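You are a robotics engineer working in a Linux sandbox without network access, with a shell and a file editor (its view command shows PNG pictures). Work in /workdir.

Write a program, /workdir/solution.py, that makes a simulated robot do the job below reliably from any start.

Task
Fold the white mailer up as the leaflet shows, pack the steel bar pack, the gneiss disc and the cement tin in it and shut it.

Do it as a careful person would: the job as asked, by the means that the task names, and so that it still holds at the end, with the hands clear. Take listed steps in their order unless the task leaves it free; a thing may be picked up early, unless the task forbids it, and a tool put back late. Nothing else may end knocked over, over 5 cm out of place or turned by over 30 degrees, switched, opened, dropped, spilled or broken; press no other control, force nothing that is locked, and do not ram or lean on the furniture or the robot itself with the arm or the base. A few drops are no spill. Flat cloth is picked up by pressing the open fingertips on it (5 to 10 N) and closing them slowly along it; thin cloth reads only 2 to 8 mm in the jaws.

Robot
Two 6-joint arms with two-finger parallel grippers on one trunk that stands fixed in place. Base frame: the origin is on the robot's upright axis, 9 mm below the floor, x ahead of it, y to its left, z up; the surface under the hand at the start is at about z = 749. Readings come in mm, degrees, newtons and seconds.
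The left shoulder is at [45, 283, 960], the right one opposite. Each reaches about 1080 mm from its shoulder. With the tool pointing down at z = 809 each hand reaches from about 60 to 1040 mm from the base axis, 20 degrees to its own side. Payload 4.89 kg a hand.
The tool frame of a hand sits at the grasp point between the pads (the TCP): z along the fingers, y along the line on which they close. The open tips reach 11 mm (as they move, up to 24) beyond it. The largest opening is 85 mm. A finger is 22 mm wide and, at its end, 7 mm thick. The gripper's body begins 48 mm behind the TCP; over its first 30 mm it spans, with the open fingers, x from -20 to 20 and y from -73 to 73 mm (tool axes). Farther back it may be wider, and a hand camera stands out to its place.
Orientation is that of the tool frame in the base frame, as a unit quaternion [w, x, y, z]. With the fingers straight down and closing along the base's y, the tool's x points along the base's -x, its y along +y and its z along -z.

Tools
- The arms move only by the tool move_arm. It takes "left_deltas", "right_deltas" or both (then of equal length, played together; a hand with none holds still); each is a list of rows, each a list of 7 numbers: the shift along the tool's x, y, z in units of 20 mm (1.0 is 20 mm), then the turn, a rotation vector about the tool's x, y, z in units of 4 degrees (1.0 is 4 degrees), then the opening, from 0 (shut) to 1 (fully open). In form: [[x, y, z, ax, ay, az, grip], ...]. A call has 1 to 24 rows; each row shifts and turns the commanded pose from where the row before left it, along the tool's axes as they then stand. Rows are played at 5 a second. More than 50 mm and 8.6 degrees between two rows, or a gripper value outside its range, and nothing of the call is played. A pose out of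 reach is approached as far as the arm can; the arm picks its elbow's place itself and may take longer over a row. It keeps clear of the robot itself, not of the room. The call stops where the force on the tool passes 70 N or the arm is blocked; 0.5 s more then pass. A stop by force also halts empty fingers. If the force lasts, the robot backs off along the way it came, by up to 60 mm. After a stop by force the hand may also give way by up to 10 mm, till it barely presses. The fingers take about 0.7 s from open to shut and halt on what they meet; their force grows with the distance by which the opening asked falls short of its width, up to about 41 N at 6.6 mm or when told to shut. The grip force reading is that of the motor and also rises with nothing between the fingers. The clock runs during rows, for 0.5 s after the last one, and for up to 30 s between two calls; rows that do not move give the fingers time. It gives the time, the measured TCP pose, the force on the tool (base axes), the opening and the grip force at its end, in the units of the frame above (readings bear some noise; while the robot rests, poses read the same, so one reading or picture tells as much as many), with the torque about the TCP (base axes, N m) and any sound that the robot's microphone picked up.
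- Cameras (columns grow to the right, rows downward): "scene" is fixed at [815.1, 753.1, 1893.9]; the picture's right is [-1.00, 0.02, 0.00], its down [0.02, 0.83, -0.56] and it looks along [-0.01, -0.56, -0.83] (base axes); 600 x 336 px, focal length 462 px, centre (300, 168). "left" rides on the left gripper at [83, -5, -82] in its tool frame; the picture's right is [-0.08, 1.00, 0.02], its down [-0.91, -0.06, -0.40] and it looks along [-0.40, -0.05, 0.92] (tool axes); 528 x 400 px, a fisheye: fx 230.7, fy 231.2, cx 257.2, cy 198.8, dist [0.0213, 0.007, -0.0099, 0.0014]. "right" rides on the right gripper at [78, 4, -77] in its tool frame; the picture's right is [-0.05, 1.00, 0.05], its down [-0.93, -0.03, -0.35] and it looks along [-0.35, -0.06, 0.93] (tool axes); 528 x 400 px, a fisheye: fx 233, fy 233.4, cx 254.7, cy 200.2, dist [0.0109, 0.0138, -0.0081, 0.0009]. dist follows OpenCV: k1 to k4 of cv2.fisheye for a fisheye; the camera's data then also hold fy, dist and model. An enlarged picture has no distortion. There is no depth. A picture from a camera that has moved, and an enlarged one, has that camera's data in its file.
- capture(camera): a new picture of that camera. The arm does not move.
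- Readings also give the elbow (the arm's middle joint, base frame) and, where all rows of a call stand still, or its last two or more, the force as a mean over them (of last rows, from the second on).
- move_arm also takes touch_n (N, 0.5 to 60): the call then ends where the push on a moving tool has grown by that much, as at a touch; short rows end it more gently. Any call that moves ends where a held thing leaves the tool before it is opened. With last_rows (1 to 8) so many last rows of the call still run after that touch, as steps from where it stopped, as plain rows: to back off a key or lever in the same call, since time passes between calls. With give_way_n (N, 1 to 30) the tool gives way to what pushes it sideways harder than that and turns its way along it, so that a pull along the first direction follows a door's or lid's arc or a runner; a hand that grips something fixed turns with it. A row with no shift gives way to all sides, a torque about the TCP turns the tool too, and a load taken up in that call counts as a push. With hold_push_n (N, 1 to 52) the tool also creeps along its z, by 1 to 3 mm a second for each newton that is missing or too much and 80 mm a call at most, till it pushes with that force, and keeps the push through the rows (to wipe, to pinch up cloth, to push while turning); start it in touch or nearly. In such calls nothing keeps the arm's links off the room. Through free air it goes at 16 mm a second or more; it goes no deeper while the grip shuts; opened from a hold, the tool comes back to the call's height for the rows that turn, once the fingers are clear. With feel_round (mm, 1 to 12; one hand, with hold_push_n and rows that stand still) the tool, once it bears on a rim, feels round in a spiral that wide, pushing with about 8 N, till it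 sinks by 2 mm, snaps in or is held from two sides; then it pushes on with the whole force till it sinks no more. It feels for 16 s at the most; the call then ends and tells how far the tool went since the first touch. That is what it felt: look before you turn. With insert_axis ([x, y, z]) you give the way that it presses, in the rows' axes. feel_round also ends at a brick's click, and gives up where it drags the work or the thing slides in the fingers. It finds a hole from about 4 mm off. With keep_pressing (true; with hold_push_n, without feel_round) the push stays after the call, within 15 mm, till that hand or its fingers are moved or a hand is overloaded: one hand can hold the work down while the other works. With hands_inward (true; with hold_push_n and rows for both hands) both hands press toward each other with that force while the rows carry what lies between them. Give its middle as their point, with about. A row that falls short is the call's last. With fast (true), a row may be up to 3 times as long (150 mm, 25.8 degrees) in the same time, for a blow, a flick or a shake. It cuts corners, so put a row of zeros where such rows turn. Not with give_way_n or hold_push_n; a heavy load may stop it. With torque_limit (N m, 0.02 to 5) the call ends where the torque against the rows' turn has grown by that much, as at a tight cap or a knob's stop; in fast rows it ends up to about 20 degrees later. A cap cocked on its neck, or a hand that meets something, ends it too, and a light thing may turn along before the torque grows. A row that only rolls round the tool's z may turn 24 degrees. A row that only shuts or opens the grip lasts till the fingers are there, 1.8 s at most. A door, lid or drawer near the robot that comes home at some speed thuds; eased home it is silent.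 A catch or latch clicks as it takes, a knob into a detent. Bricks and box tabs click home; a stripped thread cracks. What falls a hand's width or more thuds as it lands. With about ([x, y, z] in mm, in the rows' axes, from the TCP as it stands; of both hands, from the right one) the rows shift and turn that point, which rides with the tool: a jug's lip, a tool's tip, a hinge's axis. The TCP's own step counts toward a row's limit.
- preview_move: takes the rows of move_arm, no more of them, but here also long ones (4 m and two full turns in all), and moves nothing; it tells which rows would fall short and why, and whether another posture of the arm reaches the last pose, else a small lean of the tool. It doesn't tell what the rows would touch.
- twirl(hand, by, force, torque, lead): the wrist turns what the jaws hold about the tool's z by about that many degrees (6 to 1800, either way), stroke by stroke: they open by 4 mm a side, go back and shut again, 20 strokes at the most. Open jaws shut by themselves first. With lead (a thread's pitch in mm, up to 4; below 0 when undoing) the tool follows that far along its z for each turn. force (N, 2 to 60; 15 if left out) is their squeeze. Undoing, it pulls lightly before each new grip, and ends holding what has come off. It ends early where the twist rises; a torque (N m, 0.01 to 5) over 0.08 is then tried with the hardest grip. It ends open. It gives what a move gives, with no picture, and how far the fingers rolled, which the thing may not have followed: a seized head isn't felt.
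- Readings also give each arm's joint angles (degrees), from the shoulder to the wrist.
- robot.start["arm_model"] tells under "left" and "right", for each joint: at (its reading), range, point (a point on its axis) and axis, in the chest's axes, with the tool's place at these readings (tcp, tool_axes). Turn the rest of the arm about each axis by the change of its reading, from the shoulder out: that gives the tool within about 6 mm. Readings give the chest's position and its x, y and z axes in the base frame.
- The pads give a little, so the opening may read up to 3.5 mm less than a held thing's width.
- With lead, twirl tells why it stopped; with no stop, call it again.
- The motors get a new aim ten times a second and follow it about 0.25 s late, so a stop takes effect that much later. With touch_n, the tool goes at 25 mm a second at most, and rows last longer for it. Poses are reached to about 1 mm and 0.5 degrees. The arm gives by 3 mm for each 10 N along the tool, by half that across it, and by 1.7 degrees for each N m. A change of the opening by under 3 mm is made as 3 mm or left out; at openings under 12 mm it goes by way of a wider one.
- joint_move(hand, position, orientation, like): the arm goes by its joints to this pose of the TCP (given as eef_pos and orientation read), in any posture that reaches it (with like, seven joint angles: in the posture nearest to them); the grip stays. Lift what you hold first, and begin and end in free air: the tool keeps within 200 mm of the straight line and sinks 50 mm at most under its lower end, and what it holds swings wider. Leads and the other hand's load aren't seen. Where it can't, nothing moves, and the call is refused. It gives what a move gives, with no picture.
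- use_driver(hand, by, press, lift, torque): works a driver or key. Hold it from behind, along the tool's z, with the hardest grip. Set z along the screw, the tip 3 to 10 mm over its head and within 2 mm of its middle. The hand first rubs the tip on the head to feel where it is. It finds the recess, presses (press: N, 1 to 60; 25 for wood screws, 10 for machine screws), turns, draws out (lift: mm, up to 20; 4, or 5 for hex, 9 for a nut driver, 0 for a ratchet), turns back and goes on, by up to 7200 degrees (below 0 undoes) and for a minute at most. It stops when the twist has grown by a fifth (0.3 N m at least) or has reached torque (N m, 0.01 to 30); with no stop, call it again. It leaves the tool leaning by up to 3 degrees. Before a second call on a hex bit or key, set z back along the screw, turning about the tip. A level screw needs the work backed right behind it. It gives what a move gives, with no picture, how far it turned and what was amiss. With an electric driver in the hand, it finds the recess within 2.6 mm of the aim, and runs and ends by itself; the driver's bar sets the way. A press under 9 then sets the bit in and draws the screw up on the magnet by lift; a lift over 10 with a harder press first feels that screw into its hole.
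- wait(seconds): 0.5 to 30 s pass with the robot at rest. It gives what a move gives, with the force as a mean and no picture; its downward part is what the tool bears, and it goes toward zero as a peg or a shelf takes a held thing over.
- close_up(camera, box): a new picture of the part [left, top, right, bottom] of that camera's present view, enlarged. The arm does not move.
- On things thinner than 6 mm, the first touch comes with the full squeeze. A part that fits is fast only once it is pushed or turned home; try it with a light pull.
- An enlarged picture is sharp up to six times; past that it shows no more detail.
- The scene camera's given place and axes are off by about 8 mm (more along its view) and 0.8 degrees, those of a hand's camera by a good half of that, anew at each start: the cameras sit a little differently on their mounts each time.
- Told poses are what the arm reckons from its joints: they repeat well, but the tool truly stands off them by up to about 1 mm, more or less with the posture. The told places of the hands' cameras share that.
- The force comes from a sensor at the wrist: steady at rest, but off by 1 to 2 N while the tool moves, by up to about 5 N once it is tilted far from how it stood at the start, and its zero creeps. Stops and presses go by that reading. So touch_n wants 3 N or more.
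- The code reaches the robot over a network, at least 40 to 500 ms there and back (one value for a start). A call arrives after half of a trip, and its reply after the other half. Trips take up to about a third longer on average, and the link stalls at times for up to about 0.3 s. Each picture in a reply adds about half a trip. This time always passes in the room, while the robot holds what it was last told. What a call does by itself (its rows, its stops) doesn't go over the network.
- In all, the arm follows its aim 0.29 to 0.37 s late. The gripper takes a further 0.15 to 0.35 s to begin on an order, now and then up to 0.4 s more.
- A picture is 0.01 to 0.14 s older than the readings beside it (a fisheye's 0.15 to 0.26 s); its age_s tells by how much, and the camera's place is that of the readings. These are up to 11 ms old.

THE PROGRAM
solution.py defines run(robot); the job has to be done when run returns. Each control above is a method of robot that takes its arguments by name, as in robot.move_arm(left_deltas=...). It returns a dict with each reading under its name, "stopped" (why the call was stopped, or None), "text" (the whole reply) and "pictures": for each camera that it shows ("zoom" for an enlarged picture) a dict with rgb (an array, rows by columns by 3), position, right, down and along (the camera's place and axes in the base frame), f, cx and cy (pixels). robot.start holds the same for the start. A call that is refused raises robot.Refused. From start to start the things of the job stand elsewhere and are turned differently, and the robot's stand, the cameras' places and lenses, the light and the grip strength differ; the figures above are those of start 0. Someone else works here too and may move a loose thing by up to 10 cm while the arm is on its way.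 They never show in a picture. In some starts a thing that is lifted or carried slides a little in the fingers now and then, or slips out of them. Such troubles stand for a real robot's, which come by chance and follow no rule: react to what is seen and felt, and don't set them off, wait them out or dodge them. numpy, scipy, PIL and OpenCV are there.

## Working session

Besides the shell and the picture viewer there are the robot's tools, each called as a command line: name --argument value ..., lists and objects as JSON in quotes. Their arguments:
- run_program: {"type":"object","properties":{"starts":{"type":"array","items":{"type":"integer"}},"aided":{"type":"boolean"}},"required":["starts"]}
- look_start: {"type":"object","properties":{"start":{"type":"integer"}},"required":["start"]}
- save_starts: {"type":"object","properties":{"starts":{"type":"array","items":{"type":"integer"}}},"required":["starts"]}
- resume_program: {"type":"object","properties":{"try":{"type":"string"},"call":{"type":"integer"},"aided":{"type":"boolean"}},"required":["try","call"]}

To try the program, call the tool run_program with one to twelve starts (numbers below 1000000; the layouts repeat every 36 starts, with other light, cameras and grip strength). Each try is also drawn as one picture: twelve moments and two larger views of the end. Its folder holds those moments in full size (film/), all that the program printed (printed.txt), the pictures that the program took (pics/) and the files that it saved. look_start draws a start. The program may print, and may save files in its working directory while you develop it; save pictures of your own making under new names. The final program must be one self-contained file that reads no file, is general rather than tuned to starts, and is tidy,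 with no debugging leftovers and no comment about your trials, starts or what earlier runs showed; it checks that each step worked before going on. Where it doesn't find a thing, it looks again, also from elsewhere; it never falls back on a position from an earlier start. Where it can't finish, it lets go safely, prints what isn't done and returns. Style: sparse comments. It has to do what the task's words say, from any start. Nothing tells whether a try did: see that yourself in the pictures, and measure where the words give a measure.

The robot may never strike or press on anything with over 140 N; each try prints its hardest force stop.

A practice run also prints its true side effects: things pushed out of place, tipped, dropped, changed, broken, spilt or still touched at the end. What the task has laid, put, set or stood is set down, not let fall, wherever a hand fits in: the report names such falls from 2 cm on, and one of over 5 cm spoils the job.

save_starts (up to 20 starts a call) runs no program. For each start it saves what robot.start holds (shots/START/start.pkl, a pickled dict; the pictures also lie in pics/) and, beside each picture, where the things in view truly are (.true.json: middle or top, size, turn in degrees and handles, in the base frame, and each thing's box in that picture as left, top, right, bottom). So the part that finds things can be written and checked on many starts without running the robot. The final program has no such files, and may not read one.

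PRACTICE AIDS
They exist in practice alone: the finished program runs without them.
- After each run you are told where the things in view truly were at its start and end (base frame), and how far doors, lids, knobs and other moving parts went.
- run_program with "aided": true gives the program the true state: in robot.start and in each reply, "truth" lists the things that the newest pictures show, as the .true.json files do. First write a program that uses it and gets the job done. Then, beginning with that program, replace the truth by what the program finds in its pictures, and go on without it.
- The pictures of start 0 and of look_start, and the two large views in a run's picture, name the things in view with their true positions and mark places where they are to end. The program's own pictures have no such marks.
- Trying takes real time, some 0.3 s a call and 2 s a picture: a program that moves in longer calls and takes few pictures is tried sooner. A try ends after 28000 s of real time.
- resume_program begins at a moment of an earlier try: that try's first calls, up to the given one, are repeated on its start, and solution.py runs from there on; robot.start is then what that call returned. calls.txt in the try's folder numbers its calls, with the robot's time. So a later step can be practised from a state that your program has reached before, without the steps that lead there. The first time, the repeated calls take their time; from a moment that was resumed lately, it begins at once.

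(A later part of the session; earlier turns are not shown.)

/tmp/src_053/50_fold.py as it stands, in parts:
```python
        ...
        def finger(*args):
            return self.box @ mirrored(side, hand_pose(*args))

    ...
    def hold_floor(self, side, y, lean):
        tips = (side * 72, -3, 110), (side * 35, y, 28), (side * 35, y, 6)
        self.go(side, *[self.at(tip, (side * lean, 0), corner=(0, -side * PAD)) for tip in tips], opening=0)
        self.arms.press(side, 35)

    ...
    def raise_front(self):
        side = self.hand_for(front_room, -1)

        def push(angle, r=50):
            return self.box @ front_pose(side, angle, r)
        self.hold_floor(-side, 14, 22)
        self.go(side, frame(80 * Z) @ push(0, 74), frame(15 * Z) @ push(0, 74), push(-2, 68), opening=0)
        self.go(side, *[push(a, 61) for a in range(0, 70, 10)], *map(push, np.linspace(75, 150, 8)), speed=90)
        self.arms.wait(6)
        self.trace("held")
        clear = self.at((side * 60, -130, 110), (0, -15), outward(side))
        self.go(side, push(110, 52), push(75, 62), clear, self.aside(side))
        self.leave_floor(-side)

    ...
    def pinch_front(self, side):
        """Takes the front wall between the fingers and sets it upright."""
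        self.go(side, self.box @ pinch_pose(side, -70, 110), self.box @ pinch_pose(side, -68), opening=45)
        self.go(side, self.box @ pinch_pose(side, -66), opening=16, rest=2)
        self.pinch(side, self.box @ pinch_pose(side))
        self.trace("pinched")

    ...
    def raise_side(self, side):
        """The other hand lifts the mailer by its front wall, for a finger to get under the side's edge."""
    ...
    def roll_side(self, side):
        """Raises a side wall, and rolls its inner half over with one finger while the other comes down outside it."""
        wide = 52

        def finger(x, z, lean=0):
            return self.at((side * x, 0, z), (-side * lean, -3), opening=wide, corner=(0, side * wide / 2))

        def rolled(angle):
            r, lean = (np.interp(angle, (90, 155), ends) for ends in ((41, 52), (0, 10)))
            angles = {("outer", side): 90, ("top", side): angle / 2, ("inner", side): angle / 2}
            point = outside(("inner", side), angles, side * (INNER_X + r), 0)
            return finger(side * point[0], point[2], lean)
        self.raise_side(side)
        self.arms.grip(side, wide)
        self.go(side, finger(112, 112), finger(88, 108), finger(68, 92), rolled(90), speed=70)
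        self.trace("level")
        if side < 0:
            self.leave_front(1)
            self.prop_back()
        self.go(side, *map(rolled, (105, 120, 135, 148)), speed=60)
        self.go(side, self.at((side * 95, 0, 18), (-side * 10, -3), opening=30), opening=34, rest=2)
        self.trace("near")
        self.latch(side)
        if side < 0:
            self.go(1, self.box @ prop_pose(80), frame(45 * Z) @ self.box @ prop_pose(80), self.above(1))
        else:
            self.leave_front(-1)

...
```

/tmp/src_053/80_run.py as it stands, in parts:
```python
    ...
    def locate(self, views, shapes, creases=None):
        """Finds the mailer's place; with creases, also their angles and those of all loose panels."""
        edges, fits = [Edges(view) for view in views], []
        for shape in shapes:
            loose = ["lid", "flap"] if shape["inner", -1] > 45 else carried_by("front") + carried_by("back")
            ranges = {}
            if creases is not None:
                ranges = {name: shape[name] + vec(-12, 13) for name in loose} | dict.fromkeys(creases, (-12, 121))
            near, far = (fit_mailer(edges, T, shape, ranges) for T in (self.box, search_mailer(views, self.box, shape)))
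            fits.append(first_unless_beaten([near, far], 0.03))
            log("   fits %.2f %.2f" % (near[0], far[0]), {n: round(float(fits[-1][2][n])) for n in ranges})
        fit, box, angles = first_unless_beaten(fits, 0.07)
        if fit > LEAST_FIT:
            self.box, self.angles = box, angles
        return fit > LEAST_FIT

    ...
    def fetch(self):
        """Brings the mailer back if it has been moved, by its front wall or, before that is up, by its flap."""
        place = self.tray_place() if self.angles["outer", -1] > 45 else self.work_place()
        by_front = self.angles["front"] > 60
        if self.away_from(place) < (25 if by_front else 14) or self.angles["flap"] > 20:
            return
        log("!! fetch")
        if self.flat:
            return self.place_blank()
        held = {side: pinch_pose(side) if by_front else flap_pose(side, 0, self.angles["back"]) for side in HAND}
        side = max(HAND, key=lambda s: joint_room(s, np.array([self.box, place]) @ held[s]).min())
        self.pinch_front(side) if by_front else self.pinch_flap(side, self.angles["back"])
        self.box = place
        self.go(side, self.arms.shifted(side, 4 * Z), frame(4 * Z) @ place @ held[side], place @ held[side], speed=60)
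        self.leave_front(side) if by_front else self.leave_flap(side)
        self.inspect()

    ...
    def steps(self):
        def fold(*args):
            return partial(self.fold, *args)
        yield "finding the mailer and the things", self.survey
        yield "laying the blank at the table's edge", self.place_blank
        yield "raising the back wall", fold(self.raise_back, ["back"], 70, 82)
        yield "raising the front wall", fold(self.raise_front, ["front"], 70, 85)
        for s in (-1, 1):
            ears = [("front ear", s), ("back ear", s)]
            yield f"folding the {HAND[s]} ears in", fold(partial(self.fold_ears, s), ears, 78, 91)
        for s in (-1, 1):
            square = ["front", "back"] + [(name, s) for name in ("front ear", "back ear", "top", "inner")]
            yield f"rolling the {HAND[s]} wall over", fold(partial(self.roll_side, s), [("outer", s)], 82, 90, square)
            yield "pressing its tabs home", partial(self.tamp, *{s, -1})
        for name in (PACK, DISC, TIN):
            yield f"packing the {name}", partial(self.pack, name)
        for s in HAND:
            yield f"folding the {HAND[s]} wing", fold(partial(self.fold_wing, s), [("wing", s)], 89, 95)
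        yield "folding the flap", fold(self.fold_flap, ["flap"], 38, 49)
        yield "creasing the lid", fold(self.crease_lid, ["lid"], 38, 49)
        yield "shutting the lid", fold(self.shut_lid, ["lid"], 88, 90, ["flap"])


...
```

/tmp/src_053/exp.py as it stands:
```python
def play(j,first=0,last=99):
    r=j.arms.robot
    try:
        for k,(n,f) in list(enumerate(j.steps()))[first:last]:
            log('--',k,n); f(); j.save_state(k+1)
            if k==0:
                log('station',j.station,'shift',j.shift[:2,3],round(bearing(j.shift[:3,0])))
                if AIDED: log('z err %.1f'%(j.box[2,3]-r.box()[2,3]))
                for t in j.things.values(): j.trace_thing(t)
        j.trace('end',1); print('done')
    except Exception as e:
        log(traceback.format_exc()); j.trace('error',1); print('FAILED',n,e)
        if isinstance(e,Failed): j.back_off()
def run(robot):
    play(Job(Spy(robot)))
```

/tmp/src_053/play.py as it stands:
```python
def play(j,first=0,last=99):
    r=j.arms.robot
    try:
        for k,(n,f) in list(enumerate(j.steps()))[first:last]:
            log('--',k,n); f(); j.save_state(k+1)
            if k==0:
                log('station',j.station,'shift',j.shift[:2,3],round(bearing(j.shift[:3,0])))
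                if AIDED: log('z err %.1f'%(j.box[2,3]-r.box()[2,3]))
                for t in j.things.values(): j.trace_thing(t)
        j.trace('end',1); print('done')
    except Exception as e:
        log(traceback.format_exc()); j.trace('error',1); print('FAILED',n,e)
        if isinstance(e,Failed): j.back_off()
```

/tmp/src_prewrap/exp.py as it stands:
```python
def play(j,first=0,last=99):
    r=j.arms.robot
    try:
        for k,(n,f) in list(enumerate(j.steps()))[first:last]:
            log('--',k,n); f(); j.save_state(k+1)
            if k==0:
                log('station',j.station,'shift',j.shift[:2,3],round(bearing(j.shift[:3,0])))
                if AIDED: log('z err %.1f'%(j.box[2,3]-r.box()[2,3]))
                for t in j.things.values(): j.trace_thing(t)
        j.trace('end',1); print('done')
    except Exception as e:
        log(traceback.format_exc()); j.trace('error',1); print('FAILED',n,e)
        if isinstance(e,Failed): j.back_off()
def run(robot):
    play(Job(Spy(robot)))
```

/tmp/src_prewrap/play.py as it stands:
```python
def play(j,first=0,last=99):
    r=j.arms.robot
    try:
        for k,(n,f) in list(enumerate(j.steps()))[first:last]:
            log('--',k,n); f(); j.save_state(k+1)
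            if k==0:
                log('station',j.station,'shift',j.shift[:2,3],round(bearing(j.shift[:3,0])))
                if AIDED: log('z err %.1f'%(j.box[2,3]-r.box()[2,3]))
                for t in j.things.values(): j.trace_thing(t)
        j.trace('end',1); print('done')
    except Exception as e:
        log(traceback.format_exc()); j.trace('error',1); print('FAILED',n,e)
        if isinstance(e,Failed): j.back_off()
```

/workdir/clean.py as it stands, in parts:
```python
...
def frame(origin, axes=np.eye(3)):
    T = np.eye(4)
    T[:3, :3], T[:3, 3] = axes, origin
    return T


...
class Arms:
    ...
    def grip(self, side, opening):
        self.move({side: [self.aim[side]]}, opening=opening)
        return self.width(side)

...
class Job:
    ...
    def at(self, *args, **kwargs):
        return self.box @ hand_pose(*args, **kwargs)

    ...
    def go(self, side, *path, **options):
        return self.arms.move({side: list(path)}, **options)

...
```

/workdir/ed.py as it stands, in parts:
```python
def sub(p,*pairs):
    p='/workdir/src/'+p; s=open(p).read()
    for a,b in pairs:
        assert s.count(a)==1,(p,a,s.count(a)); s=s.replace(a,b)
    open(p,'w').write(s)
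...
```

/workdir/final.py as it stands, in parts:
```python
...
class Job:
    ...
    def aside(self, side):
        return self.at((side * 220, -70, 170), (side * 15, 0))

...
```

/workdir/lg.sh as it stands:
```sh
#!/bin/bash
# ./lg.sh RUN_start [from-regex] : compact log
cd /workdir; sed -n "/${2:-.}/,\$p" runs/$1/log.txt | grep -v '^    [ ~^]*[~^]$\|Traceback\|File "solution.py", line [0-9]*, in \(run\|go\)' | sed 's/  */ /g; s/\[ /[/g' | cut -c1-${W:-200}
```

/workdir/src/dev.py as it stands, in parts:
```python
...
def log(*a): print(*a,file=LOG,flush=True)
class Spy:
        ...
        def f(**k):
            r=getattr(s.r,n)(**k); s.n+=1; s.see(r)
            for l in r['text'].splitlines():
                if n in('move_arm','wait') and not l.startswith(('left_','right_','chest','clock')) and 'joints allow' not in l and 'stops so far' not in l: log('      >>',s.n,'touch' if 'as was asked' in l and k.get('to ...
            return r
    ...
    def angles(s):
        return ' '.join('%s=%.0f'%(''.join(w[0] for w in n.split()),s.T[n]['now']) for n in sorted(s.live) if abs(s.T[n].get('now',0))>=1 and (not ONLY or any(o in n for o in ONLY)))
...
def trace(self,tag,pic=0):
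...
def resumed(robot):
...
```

```bash
cd /workdir && W=170 ./lg.sh 060_start146 'state 6' | sed -n 1,44p; W=170 ./lg.sh 052_start103 'state 8' | sed -n 1,50p
```

```text
== state 6 call 190
-- 6 rolling the left wall over
193 346.5 pinched l[-219 -70 171] e1 w0 F[1 0 2] r[51 -61 43] e2 w3 F[0 -1 3] box [1 -1 0 0] bw=72 fw=90 lbe=90 lfe=92 rbe=91 rfe=90
195 348.6 lifted l[-231 -50 171] e1 w0 F[1 0 1] r[53 -61 71] e1 w3 F[0 0 1] box [-1 -1 0 11] bw=72 fw=80 lfe=92 rbe=91 rfe=90 row=4
197 353.1 lowered l[-229 6 8] e1 w0 F[0 -1 0] r[51 -62 43] e2 w3 F[0 0 4] box [1 0 0 0] bw=72 fw=90 lbe=90 lfe=92 liw=5 low=10 lwt=5 rbe=91 rfe=90
200 358.8 level l[-83 0 72] e1 w53 F[-1 1 3] r[51 -62 43] e2 w3 F[3 -1 4] box [1 -1 0 0] bw=72 fw=90 lbe=98 lfe=92 liw=32 low=90 lwt=53 rbe=91 rfe=90
204 367.9 upright l[-83 0 72] e1 w52 F[0 0 1] r[50 73 226] e3 w0 F[1 0 1] box [7 -1 0 0] bw=90 fw=83 lbe=90 lfe=92 liw=35 low=90 lwt=53 l=1
206 370.9 near l[-95 -1 20] e1 w36 F[0 0 2] r[50 73 226] e3 w0 F[1 0 1] box [-1 -2 -1 0] bw=89 fw=86 lbe=90 lfe=90 liw=58 low=90 lwt=99 l=1
208 375.2 righted l[-100 -1 20] e1 w9 F[0 -1 -1] r[50 73 226] e3 w0 F[0 0 1] box [1 -1 0 0] bw=89 fw=84 lbe=90 lfe=90 liw=118 low=90 lwt=62 l=2
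209 376.3 lean l[-100 2 22] e2 w12 F[0 -1 4] r[50 73 226] e3 w0 F[1 0 1] box [0 2 0 1] bw=90 fw=84 lbe=90 lfe=90 liw=106 low=90 lwt=74 l=2
 >> 210 heard: click, click
210 377.2 lean l[-101 2 23] e3 w14 F[0 -1 4] r[50 73 226] e3 w0 F[1 1 1] box [0 2 0 1] bw=90 fw=84 lbe=90 lfe=90 liw=100 low=90 lwt=80 l=2
 ~~ drift right [-0.2 0.8 -2.9] 0.15
 ~~ drift left [-0.1 -1.6 -1. ] 0.33
 fits 0.53 0.53 {'lid': 0, 'flap': 4, ('outer', -1): 90}
 fits 0.20 0.24 {'front': 76, ('front ear', 1): 82, ('front ear', -1): 91, 'back': 76, 'lid': 5, 'flap': 4, ('wing', 1): -12, ('wing', -1): 6, ('back ear', 1): 80, ('back
220 390.0 inspected l[-219 -76 171] e0 w0 F[0 -1 1] r[219 -64 173] e0 w0 F[0 0 1] box [0 -1 0 0] liw=100 low=90 lwt=79 rbe=90 rfe=89
== state 7 call 220
-- 7 pressing its tabs home
 >> 222 touch
222 398.0 tamp l[-100 0 67] e0 w0 F[1 0 3] r[219 -64 173] e0 w0 F[0 0 1] box [0 0 0 0] bw=90 fw=88 liw=93 low=90 lwt=86 l=2 rfe=89
== state 8 call 223
-- 8 rolling the right wall over
226 407.0 pinched l[-50 -62 41] e0 w3 F[1 -2 1] r[219 -64 173] e0 w0 F[0 0 1] box [0 0 0 0] bw=90 fw=90 liw=93 low=90 lwt=86 l=1 rbe=90 rfe=89
228 408.7 lifted l[-54 -62 56] e1 w3 F[0 -2 0] r[220 -70 173] e0 w0 F[0 0 1] box [-1 0 1 5] bw=90 fw=90 liw=93 low=90 lwt=86 l=1 rfe=89
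230 413.9 lowered l[-51 -62 40] e1 w3 F[-1 -1 2] r[230 -7 7] e1 w0 F[2 0 2] box [0 1 1 0] bw=90 fw=90 liw=93 low=90 lwt=86 rbe=90 rfe=89 riw=4 row=9 rwt=5
233 420.0 level l[-51 -62 40] e1 w3 F[-1 -1 4] r[83 0 72] e1 w52 F[2 0 2] box [-1 0 0 0] fw=90 liw=93 low=90 lwt=86 l=1 rbe=90 rfe=90 riw=12 row=90 rwt=72
235 422.9 near l[-51 -62 40] e1 w3 F[0 0 5] r[94 0 19] e1 w34 F[-2 0 1] box [0 0 0 0] bw=90 fw=90 liw=93 low=90 lwt=86 rbe=90 rfe=90 riw=60 row=90 rwt=99
237 426.9 righted l[-51 -62 40] e1 w3 F[0 -1 4] r[100 0 21] e1 w9 F[-1 0 -1] box [0 0 0 0] bw=90 fw=90 liw=93 low=90 lwt=86 rbe=90 rfe=90 riw=120 row=90 rwt=60
238 427.9 lean l[-51 -61 41] e1 w3 F[-2 1 4] r[100 2 21] e1 w13 F[4 -2 2] box [0 1 1 0] bw=90 fw=90 liw=93 low=90 lwt=86 rbe=90 rfe=90 riw=106 row=90 rwt=74
 >> 239 heard: click, click
239 428.9 lean l[-51 -61 41] e1 w3 F[-1 1 3] r[101 2 21] e1 w15 F[2 -2 3] box [0 1 1 1] bw=90 fw=90 liw=93 low=90 lwt=86 rbe=90 rfe=90 riw=100 row=90 rwt=80
 fits 0.52 0.52 {'lid': 0, 'flap': 4, ('outer', 1): 89}
 fits 0.32 0.32 {'lid': 0, 'flap': 4, ('outer', 1): 62}
250 443.2 inspected l[-221 -72 170] e1 w0 F[1 -1 1] r[219 -71 169] e1 w0 F[1 0 0] box [0 -1 0 0] fw=90 liw=93 low=90 lwt=86 l=1 riw=100 row=90 rwt=80
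== state 9 call 250
-- 9 pressing its tabs home
 >> 252 touch
252 451.3 tamp l[-221 -72 170] e0 w0 F[0 -1 0] r[99 0 67] e0 w0 F[0 -1 4] box [0 -1 0 0] bw=90 fw=90 liw=93 lwt=86 l=1 riw=93 row=90 rwt=86
 >> 255 touch
255 457.3 tamp l[-99 0 67] e0 w0 F[1 0 3] r[221 -70 169] e0 w0 F[0 0 0] box [0 -1 0 0] bw=90 fw=90 liw=89 low=90 lwt=90 l=1 riw=93 rwt=86
== state 10 call 256
-- 10 packing the steel bar pack
 spot steel bar pack [0.7, 0.14]
== state 8 call 217
-- 8 rolling the right wall over
220 387.7 pinched l[-50 -61 40] e1 w3 F[1 0 1] r[220 -63 171] e0 w0 F[1 1 0] box [0 0 1 0] bw=89 fw=89 liw=99 low=90 lwt=80 l=1 rbe=90 rfe=91
222 389.6 lifted l[-53 -62 55] e1 w3 F[1 0 -1] r[220 -70 171] e0 w0 F[1 0 0] box [0 0 0 5] bw=89 fw=90 liw=99 low=90 lwt=80 l=1 rfe=91
224 393.9 lowered l[-50 -61 40] e1 w3 F[1 0 2] r[229 -7 7] e0 w0 F[1 2 -1] box [1 1 0 0] bw=89 fw=90 liw=99 low=90 lwt=80 rbe=90 rfe=91 riw=4 row=10 rwt=5
227 399.9 level l[-50 -61 40] e1 w3 F[0 1 -2] r[83 0 72] e1 w53 F[2 0 2] box [0 0 0 0] fw=90 liw=99 low=90 lwt=80 l=1 rbe=90 rfe=91 riw=12 row=90 rwt=71
229 403.5 near l[-49 -61 40] e1 w3 F[4 1 0] r[92 0 24] e5 w42 F[-1 -1 8] box [1 1 0 0] bw=89 fw=90 liw=99 low=90 lwt=80 rbe=90 rfe=90 riw=61 row=90 rwt=99
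231 407.4 righted l[-49 -61 40] e2 w3 F[5 1 -1] r[97 0 28] e9 w21 F[-4 -3 15] box [1 1 0 0] bw=89 fw=90 liw=99 low=90 lwt=80 rbe=90 rfe=90 riw=67 row=89 rwt=95
232 408.5 lean l[-49 -61 40] e1 w3 F[4 2 -1] r[96 1 29] e9 w23 F[0 -4 17] box [1 2 1 0] bw=89 fw=90 liw=99 low=90 lwt=80 rbe=90 rfe=91 riw=72 row=90 rwt=90
233 409.3 lean l[-49 -61 40] e1 w3 F[3 2 -2] r[97 2 30] e11 w24 F[-3 -2 15] box [0 1 1 0] bw=89 fw=90 liw=99 low=90 lwt=80 rbe=91 rfe=92 riw=73 row=90 rwt=90
234 410.2 lean l[-49 -61 40] e1 w3 F[4 3 -1] r[97 2 31] e12 w26 F[-4 -2 18] box [1 2 1 0] bw=89 fw=90 liw=99 low=90 lwt=80 rbe=92 rfe=92 riw=73 row=90 rwt=89
235 411.0 lean l[-49 -61 40] e1 w3 F[3 3 -2] r[98 2 32] e13 w27 F[-3 -2 20] box [1 2 1 0] bw=89 fw=90 liw=99 low=90 lwt=80 rbe=93 rfe=94 riw=74 row=90 rwt=89
236 411.9 lean l[-49 -61 40] e1 w3 F[3 3 -2] r[99 2 32] e14 w29 F[-2 -3 23] box [1 2 1 0] bw=89 fw=90 liw=99 low=90 lwt=80 rbe=94 rfe=94 riw=74 row=90 rwt=88
 >> 238 stopped in row 3 (right hand): the held thing left the tool; the commanded pose is now the measured one
240 417.5 righted l[-49 -61 40] e1 w3 F[4 1 0] r[98 0 22] e3 w19 F[-1 0 4] box [1 1 0 0] bw=89 fw=90 liw=99 low=90 lwt=80 rbe=90 rfe=90 riw=87 row=89 rwt=81
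241 418.5 lean l[-49 -61 40] e1 w3 F[4 3 0] r[98 2 25] e5 w20 F[-1 -2 8] box [1 2 0 1] bw=89 fw=90 liw=99 low=90 lwt=80 rbe=93 rfe=93 riw=91 row=90 rwt=77
242 419.4 lean l[-49 -61 40] e1 w3 F[3 3 0] r[98 2 26] e6 w22 F[-1 -1 7] box [1 2 0 1] bw=89 fw=89 liw=99 low=90 lwt=80 rbe=93 rfe=93 riw=92 row=90 rwt=77
243 420.3 lean l[-49 -61 40] e1 w3 F[3 3 0] r[99 1 26] e7 w24 F[-1 -1 10] box [1 2 0 1] bw=89 fw=89 liw=99 low=90 lwt=80 rbe=93 rfe=93 riw=92 row=90 rwt=76
244 421.2 lean l[-49 -61 40] e1 w3 F[2 3 -1] r[100 2 26] e7 w25 F[-1 -2 10] box [1 2 1 1] bw=89 fw=89 liw=99 low=90 lwt=80 rbe=93 rfe=93 riw=93 row=90 rwt=76
 >> 245 heard: click, click
245 422.1 lean l[-51 -61 40] e1 w3 F[-2 1 -2] r[105 2 25] e6 w22 F[5 -1 12] box [-1 1 1 0] bw=89 fw=90 liw=99 low=90 lwt=80 rbe=90 rfe=90 riw=99 row=90 rwt=82
 >> 246 right hand out of reach, approached as far as the arm can: row 1 (row 1: the arm can't take that pose from this posture; short by 0.0 mm and 5.0 degrees)
 ~~ drift right [-0.1 -2.1 6.7] 0.30
 fits 0.58 0.58 {'lid': 0, 'flap': 3, ('outer', 1): 89}
 fits 0.39 0.39 {'lid': 0, 'flap': 4, ('outer', 1): 61}
256 436.0 inspected l[-221 -72 170] e0 w0 F[2 0 0] r[219 -72 163] e0 w0 F[0 2 0] box [0 -1 0 0] fw=90 liw=99 low=90 lwt=80 l=1 riw=99 row=90 rwt=80 tf=1
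== state 9 call 256
-- 9 pressing its tabs home
 >> 258 touch
258 443.6 tamp l[-221 -72 170] e0 w0 F[1 0 0] r[99 0 66] e0 w0 F[0 0 2] box [0 0 0 0] bw=89 fw=90 liw=99 lwt=80 l=1 riw=88 row=90 rwt=91 tf=1
 >> 261 touch
261 449.1 tamp l[-100 0 66] e0 w0 F[1 0 4] r[220 -71 170] e0 w0 F[0 1 0] box [0 0 0 0] bw=89 fw=90 liw=98 low=90 lwt=82 l=1 riw=88 rwt=91 tf=1
== state 10 call 262
-- 10 packing the steel bar pack
 spot steel bar pack [0.36]
 thing steel bar pack err [1.4 -0.2] size [70. 47.] [73. 47. 17.] yaw err 0
 >> 273 touch
273 470.4 set down l[-223 -71 183] e0 w85 F[2 1 1] r[27 5 9] e0 w47 F[1 0 1] box [0 0 0 0] bw=89 fw=90 liw=98 low=90 lwt=82 l=1 riw=88 row=90 rwt=91
 fits 0.66 0.66 {}
 spot steel bar pack [0.48]
280 478.4 looked in l[-30 0 143] e0 w85 F[1 0 1] r[223 -71 183] e1 w85 F[0 1 -1] box [0 1 -1 0] bw=89 fw=90 liw=98 low=90 lwt=82 l=1 riw=88 rwt=91 tf=1
 thing steel bar pack err [1.1 -0.9] size [70. 47.2] [73. 47. 17.] yaw err 1
283 487.7 flap held l[-30 0 144] e0 w85 F[1 0 1] r[40 62 213] e1 w3 F[0 2 0] box [0 0 0 0] bw=90 fw=90 liw=98 low=90 lwt=82 riw=88 rwt=91
285 491.4 down l[66 4 8] e1 w0 F[2 0 0] r[40 62 213] e1 w3 F[1 1 1] box [0 0 0 0] bw=90 fw=90 liw=98 low=90 lwt=82 riw=88 row=90 rwt=91
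286 493.9 pushed l[-20 5 9] e0 w0 F[1 1 0] r[40 62 213] e1 w3 F[1 2 0] box [0 1 -1 0] bw=90 fw=90 liw=98 low=90 lwt=82 riw=88 row=90 rwt=91
 fits 0.63 0.63 {}
 spot steel bar pack [0.32]
293 502.8 looked in l[-30 -1 143] e0 w85 F[1 0 1] r[223 -73 183] e1 w85 F[1 2 0] box [0 0 -1 0] bw=90 fw=90 liw=98 low=90 lwt=82 riw=88 rwt=91
 thing steel bar pack err [0.2 0. ] size [70. 47.2] [73. 47. 17.] yaw err 1
 fits 0.60 0.60 {'lid': 1, 'flap': 0}
```

```bash
cd /workdir && python3 - <<'E'
import glob,re
def g(l,k):
    m=re.search(r'\b'+k+r'=(-?\d+)',l); return m.group(1) if m else '?'
for d in sorted(glob.glob('runs/0[456][0247]_start*')):
    if d[5:8] not in('044','047','050','052','054','060'): continue
    L=open(d+'/log.txt').read().splitlines()
    H=[l for l in L if ' held ' in l and 'flap' not in l and '>>' not in l]; U=[l for l in L if ' upright ' in l]; R=[l for l in L if ' righted ' in l]
    F=[re.search(r"'front': (\d+).*'back': (\d+)",l) for l in L if 'fits' in l]; F=[f.groups() for f in F if f and int(f.group(1))>50]
    if len(H)>1 and U: print(d[5:].replace('_start',':'),'bmax',g(H[0],'bw'),'fmax',g(H[1],'fw'),g(H[1],'lfe'),'seen',*F[0],'upr',g(U[0],'fw'),'rt',g(R[0],'fw'),g(R[0],'liw'),g(R[0],'lwt'),'n',len(R))
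E
W=170 ./lg.sh 061_start162 | grep -v '>>\|~~' | head -20
```

```text
044:0 bmax 142 fmax 144 -22 seen 84 78 upr 85 rt 86 120 59 n 2
044:12 bmax 143 fmax 145 -24 seen 85 84 upr 85 rt 86 120 59 n 3
044:34 bmax 142 fmax 144 -22 seen 85 81 upr 90 rt 89 118 62 n 2
044:35 bmax 142 fmax 145 -24 seen 85 81 upr 90 rt 89 112 68 n 2
044:6 bmax 142 fmax 146 -28 seen 87 79 upr 89 rt 89 118 61 n 2
044:7 bmax ? fmax ? ? seen 84 81 upr 90 rt 86 114 66 n 2
047:12 bmax 144 fmax 144 -22 seen 84 84 upr 90 rt 89 120 60 n 3
047:2 bmax 141 fmax 142 -15 seen 84 78 upr 84 rt 84 120 59 n 2
047:27 bmax 141 fmax 143 -17 seen 84 81 upr 84 rt 84 116 64 n 2
047:41 bmax 142 fmax 144 -22 seen 85 81 upr 85 rt 85 113 67 n 2
047:53 bmax 143 fmax 144 -20 seen 84 80 upr 89 rt 88 108 72 n 2
047:66 bmax 141 fmax 142 -15 seen 84 81 upr 89 rt 84 117 62 n 2
050:53 bmax 142 fmax 143 -18 seen 84 82 upr 84 rt 84 115 65 n 2
050:75 bmax 142 fmax 143 -18 seen 84 81 upr 84 rt 84 119 60 n 2
050:76 bmax 142 fmax 145 -23 seen 85 80 upr 88 rt 87 119 61 n 4
050:80 bmax 142 fmax 144 -20 seen 84 80 upr 90 rt 87 121 59 n 2
050:81 bmax 142 fmax 143 -18 seen 84 81 upr 84 rt 84 114 66 n 2
050:83 bmax 143 fmax 145 -23 seen 84 78 upr 86 rt 85 120 60 n 2
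050:88 bmax 141 fmax 143 -18 seen 84 81 upr 84 rt 84 120 60 n 2
050:90 bmax 143 fmax 142 -14 seen 84 81 upr 84 rt 84 119 60 n 3
050:91 bmax 142 fmax 145 -23 seen 85 81 upr 85 rt 86 111 69 n 2
052:103 bmax 141 fmax 143 -18 seen 84 81 upr 84 rt 84 120 59 n 3
052:104 bmax 142 fmax 143 -18 seen 84 81 upr 84 rt 84 116 64 n 2
052:105 bmax 143 fmax 143 -19 seen 84 81 upr 89 rt 87 115 65 n 3
052:80 bmax 142 fmax 143 -18 seen 84 81 upr 84 rt 84 121 58 n 2
052:92 bmax 142 fmax 144 -22 seen 84 80 upr 86 rt 85 118 61 n 2
052:93 bmax 141 fmax 145 -24 seen 85 81 upr 89 rt 88 120 59 n 2
052:94 bmax 141 fmax 144 -20 seen 85 78 upr 89 rt 85 119 61 n 2
052:95 bmax 143 fmax 144 -22 seen 85 78 upr 85 rt 85 120 60 n 2
052:96 bmax 141 fmax 144 -22 seen 85 81 upr 85 rt 85 120 60 n 4
052:97 bmax 143 fmax 142 -16 seen 84 81 upr 84 rt 84 116 64 n 2
052:98 bmax 142 fmax 143 -17 seen 84 80 upr 84 rt 84 119 61 n 2
054:108 bmax 142 fmax 142 -17 seen 84 81 upr 84 rt 84 119 60 n 2
054:143 bmax 142 fmax 145 -23 seen 84 81 upr 89 rt 85 118 62 n 2
060:146 bmax 142 fmax 142 -15 seen 84 78 upr 83 rt 84 118 62 n 2
060:147 bmax 143 fmax 143 -17 seen 84 81 upr 84 rt 84 118 61 n 2
060:148 bmax 142 fmax 143 -18 seen 84 81 upr 84 rt 84 119 60 n 2
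060:149 bmax 142 fmax 145 -24 seen 85 81 upr 85 rt 86 120 60 n 2
060:153 bmax 142 fmax 144 -21 seen 84 81 upr 85 rt 85 120 60 n 2
060:155 bmax 142 fmax 144 -21 seen 84 80 upr 90 rt 89 118 62 n 2
060:156 bmax 142 fmax 143 -18 seen 84 81 upr 84 rt 85 114 66 n 2
060:160 bmax 142 fmax 144 -22 seen 85 81 upr 85 rt 85 118 61 n 2
060:161 bmax 142 fmax 144 -22 seen 85 82 upr 85 rt 85 120 60 n 2
060:171 bmax 141 fmax 142 -14 seen 84 80 upr 83 rt 84 119 61 n 2
 3 139.6 hold l[-220 -66 171] e1 w0 F[0 0 0] r[28 13 3] e0 w0 F[9 -3 33] box [-2 -1 0 0] bw=80 fw=1
 4 144.7 under l[-34 -134 -24] e2 w0 F[0 0 0] r[28 13 3] e0 w0 F[9 -3 35] box [-2 -1 0 0] bw=80 fw=1
 5 146.2 60 l[-34 -99 31] e2 w0 F[-1 -5 0] r[27 16 3] e2 w0 F[7 1 34] box [-3 2 0 0] bw=79 fw=57
 6 147.1 75 l[-36 -86 38] e2 w0 F[2 -3 -3] r[27 16 3] e2 w0 F[7 0 34] box [-3 2 0 0] bw=79 fw=71
 7 148.0 85 l[-36 -77 41] e2 w0 F[0 -3 -2] r[27 16 3] e2 w0 F[7 1 34] box [-3 2 0 0] bw=79 fw=80
 8 148.9 96 l[-36 -68 42] e2 w0 F[1 -4 1] r[27 16 3] e2 w0 F[7 0 34] box [-3 2 0 0] bw=79 fw=90
 9 149.8 107 l[-37 -57 41] e2 w0 F[1 -4 -1] r[27 16 3] e2 w0 F[7 0 34] box [-3 2 0 0] bw=79 fw=102
 10 150.8 117 l[-37 -47 42] e2 w0 F[1 -5 0] r[27 16 3] e2 w0 F[6 1 34] box [-3 2 0 0] bw=79 fw=113
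 11 151.7 128 l[-38 -39 39] e2 w0 F[0 -4 0] r[27 16 3] e2 w0 F[7 1 34] box [-3 2 0 0] bw=79 fw=124
 13 152.6 139 l[-38 -32 33] e3 w0 F[1 -6 2] r[27 16 3] e2 w0 F[6 1 34] box [-3 2 0 0] bw=79 fw=135 lfe=-2 rfe=-2
 15 153.6 150 l[-38 -28 29] e6 w0 F[2 -10 10] r[27 16 3] e2 w0 F[6 2 33] box [-3 2 0 0] bw=79 fw=143 lfe=-16 rfe=-16
clock: 154.7
left_eef_pos: [597.7, 259.7, 794.1]
left_orientation: [0.276, 0.839, 0.468, 0.034]
left_wrist_force: [-8.0, 2.5, 8.0]
left_mean force: [-8.33, 3.44, 9.04]
left_wrist_torque: [0.03, 0.14, -0.03]
left_grip_width: 0.0
left_grip_force: 26.8
left_joint angles: [-9.8, 28.3, 0.0, 129.5, 173.3, 61.5, -127.5]
```

```bash
cd /workdir && python3 - <<'E'
import sys; sys.path.insert(0,'/workdir')
from ed import *
sub('50_fold.py',("self.hold_floor(-side, 14, 22)","self.hold_floor(-side, 18, 22)"),("np.linspace(75, 150, 8)","np.linspace(75, 154, 8)"),
("def rolled(angle):","def rolled(angle, outer=90):"),
("""angles = {("outer", side): 90, ("top", side)""","""angles = {("outer", side): outer, ("top", side)"""),
("""            return finger(side * point[0], point[2], lean)
        self.raise_side(side)
        self.arms.grip(side, wide)
        self.go(side, finger(112, 112), finger(88, 108), finger(68, 92), rolled(90), speed=70)
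        self.trace("level")
""","""            return finger(side * point[0], point[2], lean + outer - 90)
        if self.angles["inner", side] < 45:
            self.raise_side(side)
            self.arms.grip(side, wide)
            self.go(side, finger(112, 112), finger(88, 108), finger(68, 92), rolled(90), speed=70)
        else:
            path = [rolled(120, outer) for outer in np.linspace(np.clip(self.angles["outer", side], 50, 90), 90, 5)]
            self.pinch_front(-side)
            self.go(side, path[0] @ frame(-70 * Z), opening=wide)
            self.go(side, *path, speed=60)
        self.trace("level")
        # How the wall springs back from here on, should its tabs miss their slots.
        self.angles.update({("outer", side): 45, ("top", side): 40, ("inner", side): 65})
"""),
("""        self.go(side, *map(rolled, (105, 120, 135, 148)), speed=60)
        self.go(side, self.at((side * 95, 0, 18), (-side * 10, -3), opening=30), opening=34, rest=2)
""","""        astride = self.at((side * 95, 0, 18), (-side * 10, -3), opening=30)
        self.go(side, *map(rolled, (105, 120, 135, 148)), astride, speed=60)
        self.trace("astride")
        self.arms.grip(side, 34)
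"""))
sub('80_run.py',('if shape["inner", -1] > 45 else','if shape["top", -1] > 60 else'),('if self.angles["outer", -1] > 45 else','if self.angles["inner", -1] > 45 else'),('["front"], 70, 85)','["front"], 81, 86)'))
E
grep -n '"outer"\|"inner"\|"top"' src/[4-9]*.py | cut -c1-150; cat /tmp/bench_b.txt; ls -la /tmp/bench_b.pkl; cat src/exp.py; grep 'state [3-9] ' runs/060_start146/log.txt runs/052_start103/log.txt
```

```text
src/40_job.py:207:            paths, stuck = seats(route, *((7, -4) if holds[s][0] == "top" else (1, -2.5))), True
src/50_fold.py:120:            angles = {("outer", side): outer, ("top", side): angle / 2, ("inner", side): angle / 2}
src/50_fold.py:121:            point = outside(("inner", side), angles, side * (INNER_X + r), 0)
src/50_fold.py:123:        if self.angles["inner", side] < 45:
src/50_fold.py:128:            path = [rolled(120, outer) for outer in np.linspace(np.clip(self.angles["outer", side], 50, 90), 90, 5)]
src/50_fold.py:134:        self.angles.update({("outer", side): 45, ("top", side): 40, ("inner", side): 65})
src/80_run.py:8:            loose = ["lid", "flap"] if shape["top", -1] > 60 else carried_by("front") + carried_by("back")
src/80_run.py:31:        place = self.tray_place() if self.angles["inner", -1] > 45 else self.work_place()
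src/80_run.py:90:            square = ["front", "back"] + [(name, s) for name in ("front ear", "back ear", "top", "inner")]
src/80_run.py:91:            yield f"rolling the {HAND[s]} wall over", fold(partial(self.roll_side, s), [("outer", s)], 82, 90, square)
def run(robot):
    r,j=resumed(robot); self=j; arms=j.arms; side=-1
    j.box=j.tray_place(); arms.opening[-1]=0; arms.opening[1]=0
    r.capture(camera='left'); r.capture(camera='scene')
    j.trace('start')
    def P(z,lean=0,x=100): return self.at((side * x, 0, z), (-side*lean, -3), opening=10)
    for w in (14,20):
        arms.grip(side,w); j.trace('open')
        for z in (18,14,10):
            self.go(side,P(z),speed=15); j.trace('z%d'%z)
        self.go(side,P(20),speed=15); j.trace('up')
    arms.grip(side,16)
    self.go(1, self.box @ prop_pose(80), frame(45 * Z) @ self.box @ prop_pose(80), self.above(1)); j.trace('unpropped')
    self.go(1,self.aside(1))
    self.pinch_front(1)
    self.latch(side); j.trace('end')
runs/060_start146/log.txt:== state 3 call 143
runs/060_start146/log.txt:== state 4 call 156
runs/060_start146/log.txt:== state 5 call 173
runs/060_start146/log.txt:== state 6 call 190
runs/060_start146/log.txt:== state 7 call 220
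runs/060_start146/log.txt:== state 8 call 223
runs/060_start146/log.txt:== state 9 call 250
runs/052_start103/log.txt:== state 3 call 136
runs/052_start103/log.txt:== state 4 call 149
runs/052_start103/log.txt:== state 5 call 166
runs/052_start103/log.txt:== state 6 call 183
runs/052_start103/log.txt:== state 7 call 214
runs/052_start103/log.txt:== state 8 call 217
runs/052_start103/log.txt:== state 9 call 256ls: cannot access '/tmp/bench_b.pkl': No such file or directory
```

```bash
cd /workdir && ./st.py 060_start146 3 && cat src/play.py > src/exp.py && cat >> src/exp.py <<'E'
def run(robot):
    r,j=resumed(robot); real=j.latch; skipped=set()
    def latch(side):
        if side in skipped: return real(side)
        skipped.add(side); j.arms.grip(side,60); j.go(side, j.at((side * 100, 0, 85), (0, -3)), j.aside(side))
    j.latch=latch
    play(j,3,10)
E
cp final.py /tmp/final_bench.py; ./build.sh
```

```text
(no output)
```

resume_program --try "060_start146" --call 143 --aided true

```text
start 146: the program ran to its end; ended at 484 s after 125 calls; force stops 0; side effects: none; picture: runs/063_start146/film.png
truly, at the start (base frame, mm): white mailer middle [678.0, 435.0, 746.0], turned 139.0 degrees; steel bar pack middle [639.0, 37.0, 753.0], turned 94.0 degrees; white mailer inside top [675.0, 432.0, 748.0], turned 139.0 degrees; gneiss disc middle [692.0, 694.0, 754.0], turned 26.0 degrees; cement tin middle [570.0, 90.0, 754.0], turned -160.0 degrees; white mailer right inner wall middle [523.0, 569.0, 746.0], turned to 0.0 degrees (shut 90.0, open 0.0); white mailer right wall top middle [549.0, 546.0, 746.0], turned to 0.0 degrees (shut 90.0, open 0.0); white mailer right outer wall middle [576.0, 524.0, 746.0], turned to 0.0 degrees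 (shut 90.0, open 0.0); white mailer right back ear middle [521.0, 449.0, 746.0], turned to 0.0 degrees (shut 90.0, open 0.0); white mailer right lid wing middle [469.0, 371.0, 746.0], turned to 0.0 degrees (shut 90.0, open 0.0); white mailer right front ear middle [641.0, 588.0, 746.0], turned to -0.0 degrees (shut 90.0, open 0.0); white mailer tuck flap middle [499.0, 229.0, 746.0], turned to -0.0 degrees (shut 90.0, open 0.0); white mailer back wall middle [616.0, 365.0, 746.0], turned to -0.0 degrees (shut 90.0, open 0.0); white mailer lid middle [557.0, 296.0, 746.0], turned to -0.0 degrees (shut 90.0, open 0.0); white mailer left lid wing middle [643.0, 219.0, 746.0], turned to 0.0 degrees (shut 90.0, open 0.0); white mailer front wall middle [738.0, 505.0, 746.0], turned to 0.0 degrees (shut 90.0, open 0.0)
truly, at the end (base frame, mm): white mailer middle [584.0, 352.0, 746.0], turned -107.0 degrees; steel bar pack middle [751.0, -146.0, 753.0], turned 95.0 degrees; white mailer inside top [588.0, 351.0, 748.0], turned -107.0 degrees; gneiss disc middle [692.0, 694.0, 754.0], turned 26.0 degrees; cement tin middle [845.0, -37.0, 754.0], turned -160.0 degrees; white mailer tuck flap middle [690.0, 320.0, 951.0], turned to 0.2 degrees (shut 90.0, open 0.0); white mailer left lid wing middle [704.0, 436.0, 867.0], turned to 0.1 degrees (shut 90.0, open 0.0); white mailer lid middle [670.0, 326.0, 866.0], turned to 0.2 degrees (shut 90.0, open 0.0); white mailer left inner wall middle [626.0, 489.0, 822.0], turned to 44.2 degrees (shut 90.0, open 0.0); white mailer right lid wing middle [637.0, 215.0, 867.0], turned to 0.0 degrees (shut 90.0, open 0.0); white mailer left wall top middle [628.0, 498.0, 790.0], turned to 26.5 degrees (shut 90.0, open 0.0); white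 mailer left back ear middle [655.0, 439.0, 782.0], turned to 82.2 degrees (shut 90.0, open 0.0); white mailer left front ear middle [578.0, 460.0, 779.0], turned to 85.9 degrees (shut 90.0, open 0.0); white mailer front wall middle [523.0, 371.0, 777.0], turned to 84.8 degrees (shut 90.0, open 0.0); white mailer left outer wall middle [621.0, 474.0, 767.0], turned to 40.5 degrees (shut 90.0, open 0.0); white mailer back wall middle [650.0, 332.0, 777.0], turned to 76.4 degrees (shut 90.0, open 0.0)
truly, parts that move: white mailer right inner wall turns from 90 (shut) to 0 (open) degrees: 0 at the start, 0 to 1.2 on the way, 1.1 at the end; white mailer right wall top turns from 90 (shut) to 0 (open) degrees: 0 at the start, 0 to 1.2 on the way, 1.1 at the end; white mailer right outer wall turns from 90 (shut) to 0 (open) degrees: 0 at the start, 0 to 3.6 on the way, 0.4 at the end; white mailer right back ear turns from 90 (shut) to 0 (open) degrees: 0 at the start, -15.2 to 157.3 on the way, 89.1 at the end; white mailer right lid wing turns from 90 (shut) to 0 (open) degrees: 0 at the start, 0 to 0.1 on the way, 0 at the end; white mailer right front ear turns from 90 (shut) to 0 (open) degrees: -0 at the start, -25.8 to 160.2 on the way, 90.4 at the end; white mailer tuck flap turns from 90 (shut) to 0 (open) degrees: -0 at the start, -0.6 to 1.1 on the way, 0.2 at the end; white mailer back wall turns from 90 (shut) to 0 (open) degrees: -0 at the start, -1 to 142.1 on the way, 76.4 at the end
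FAILED rolling the left wall over the mailer was lost from sight
```

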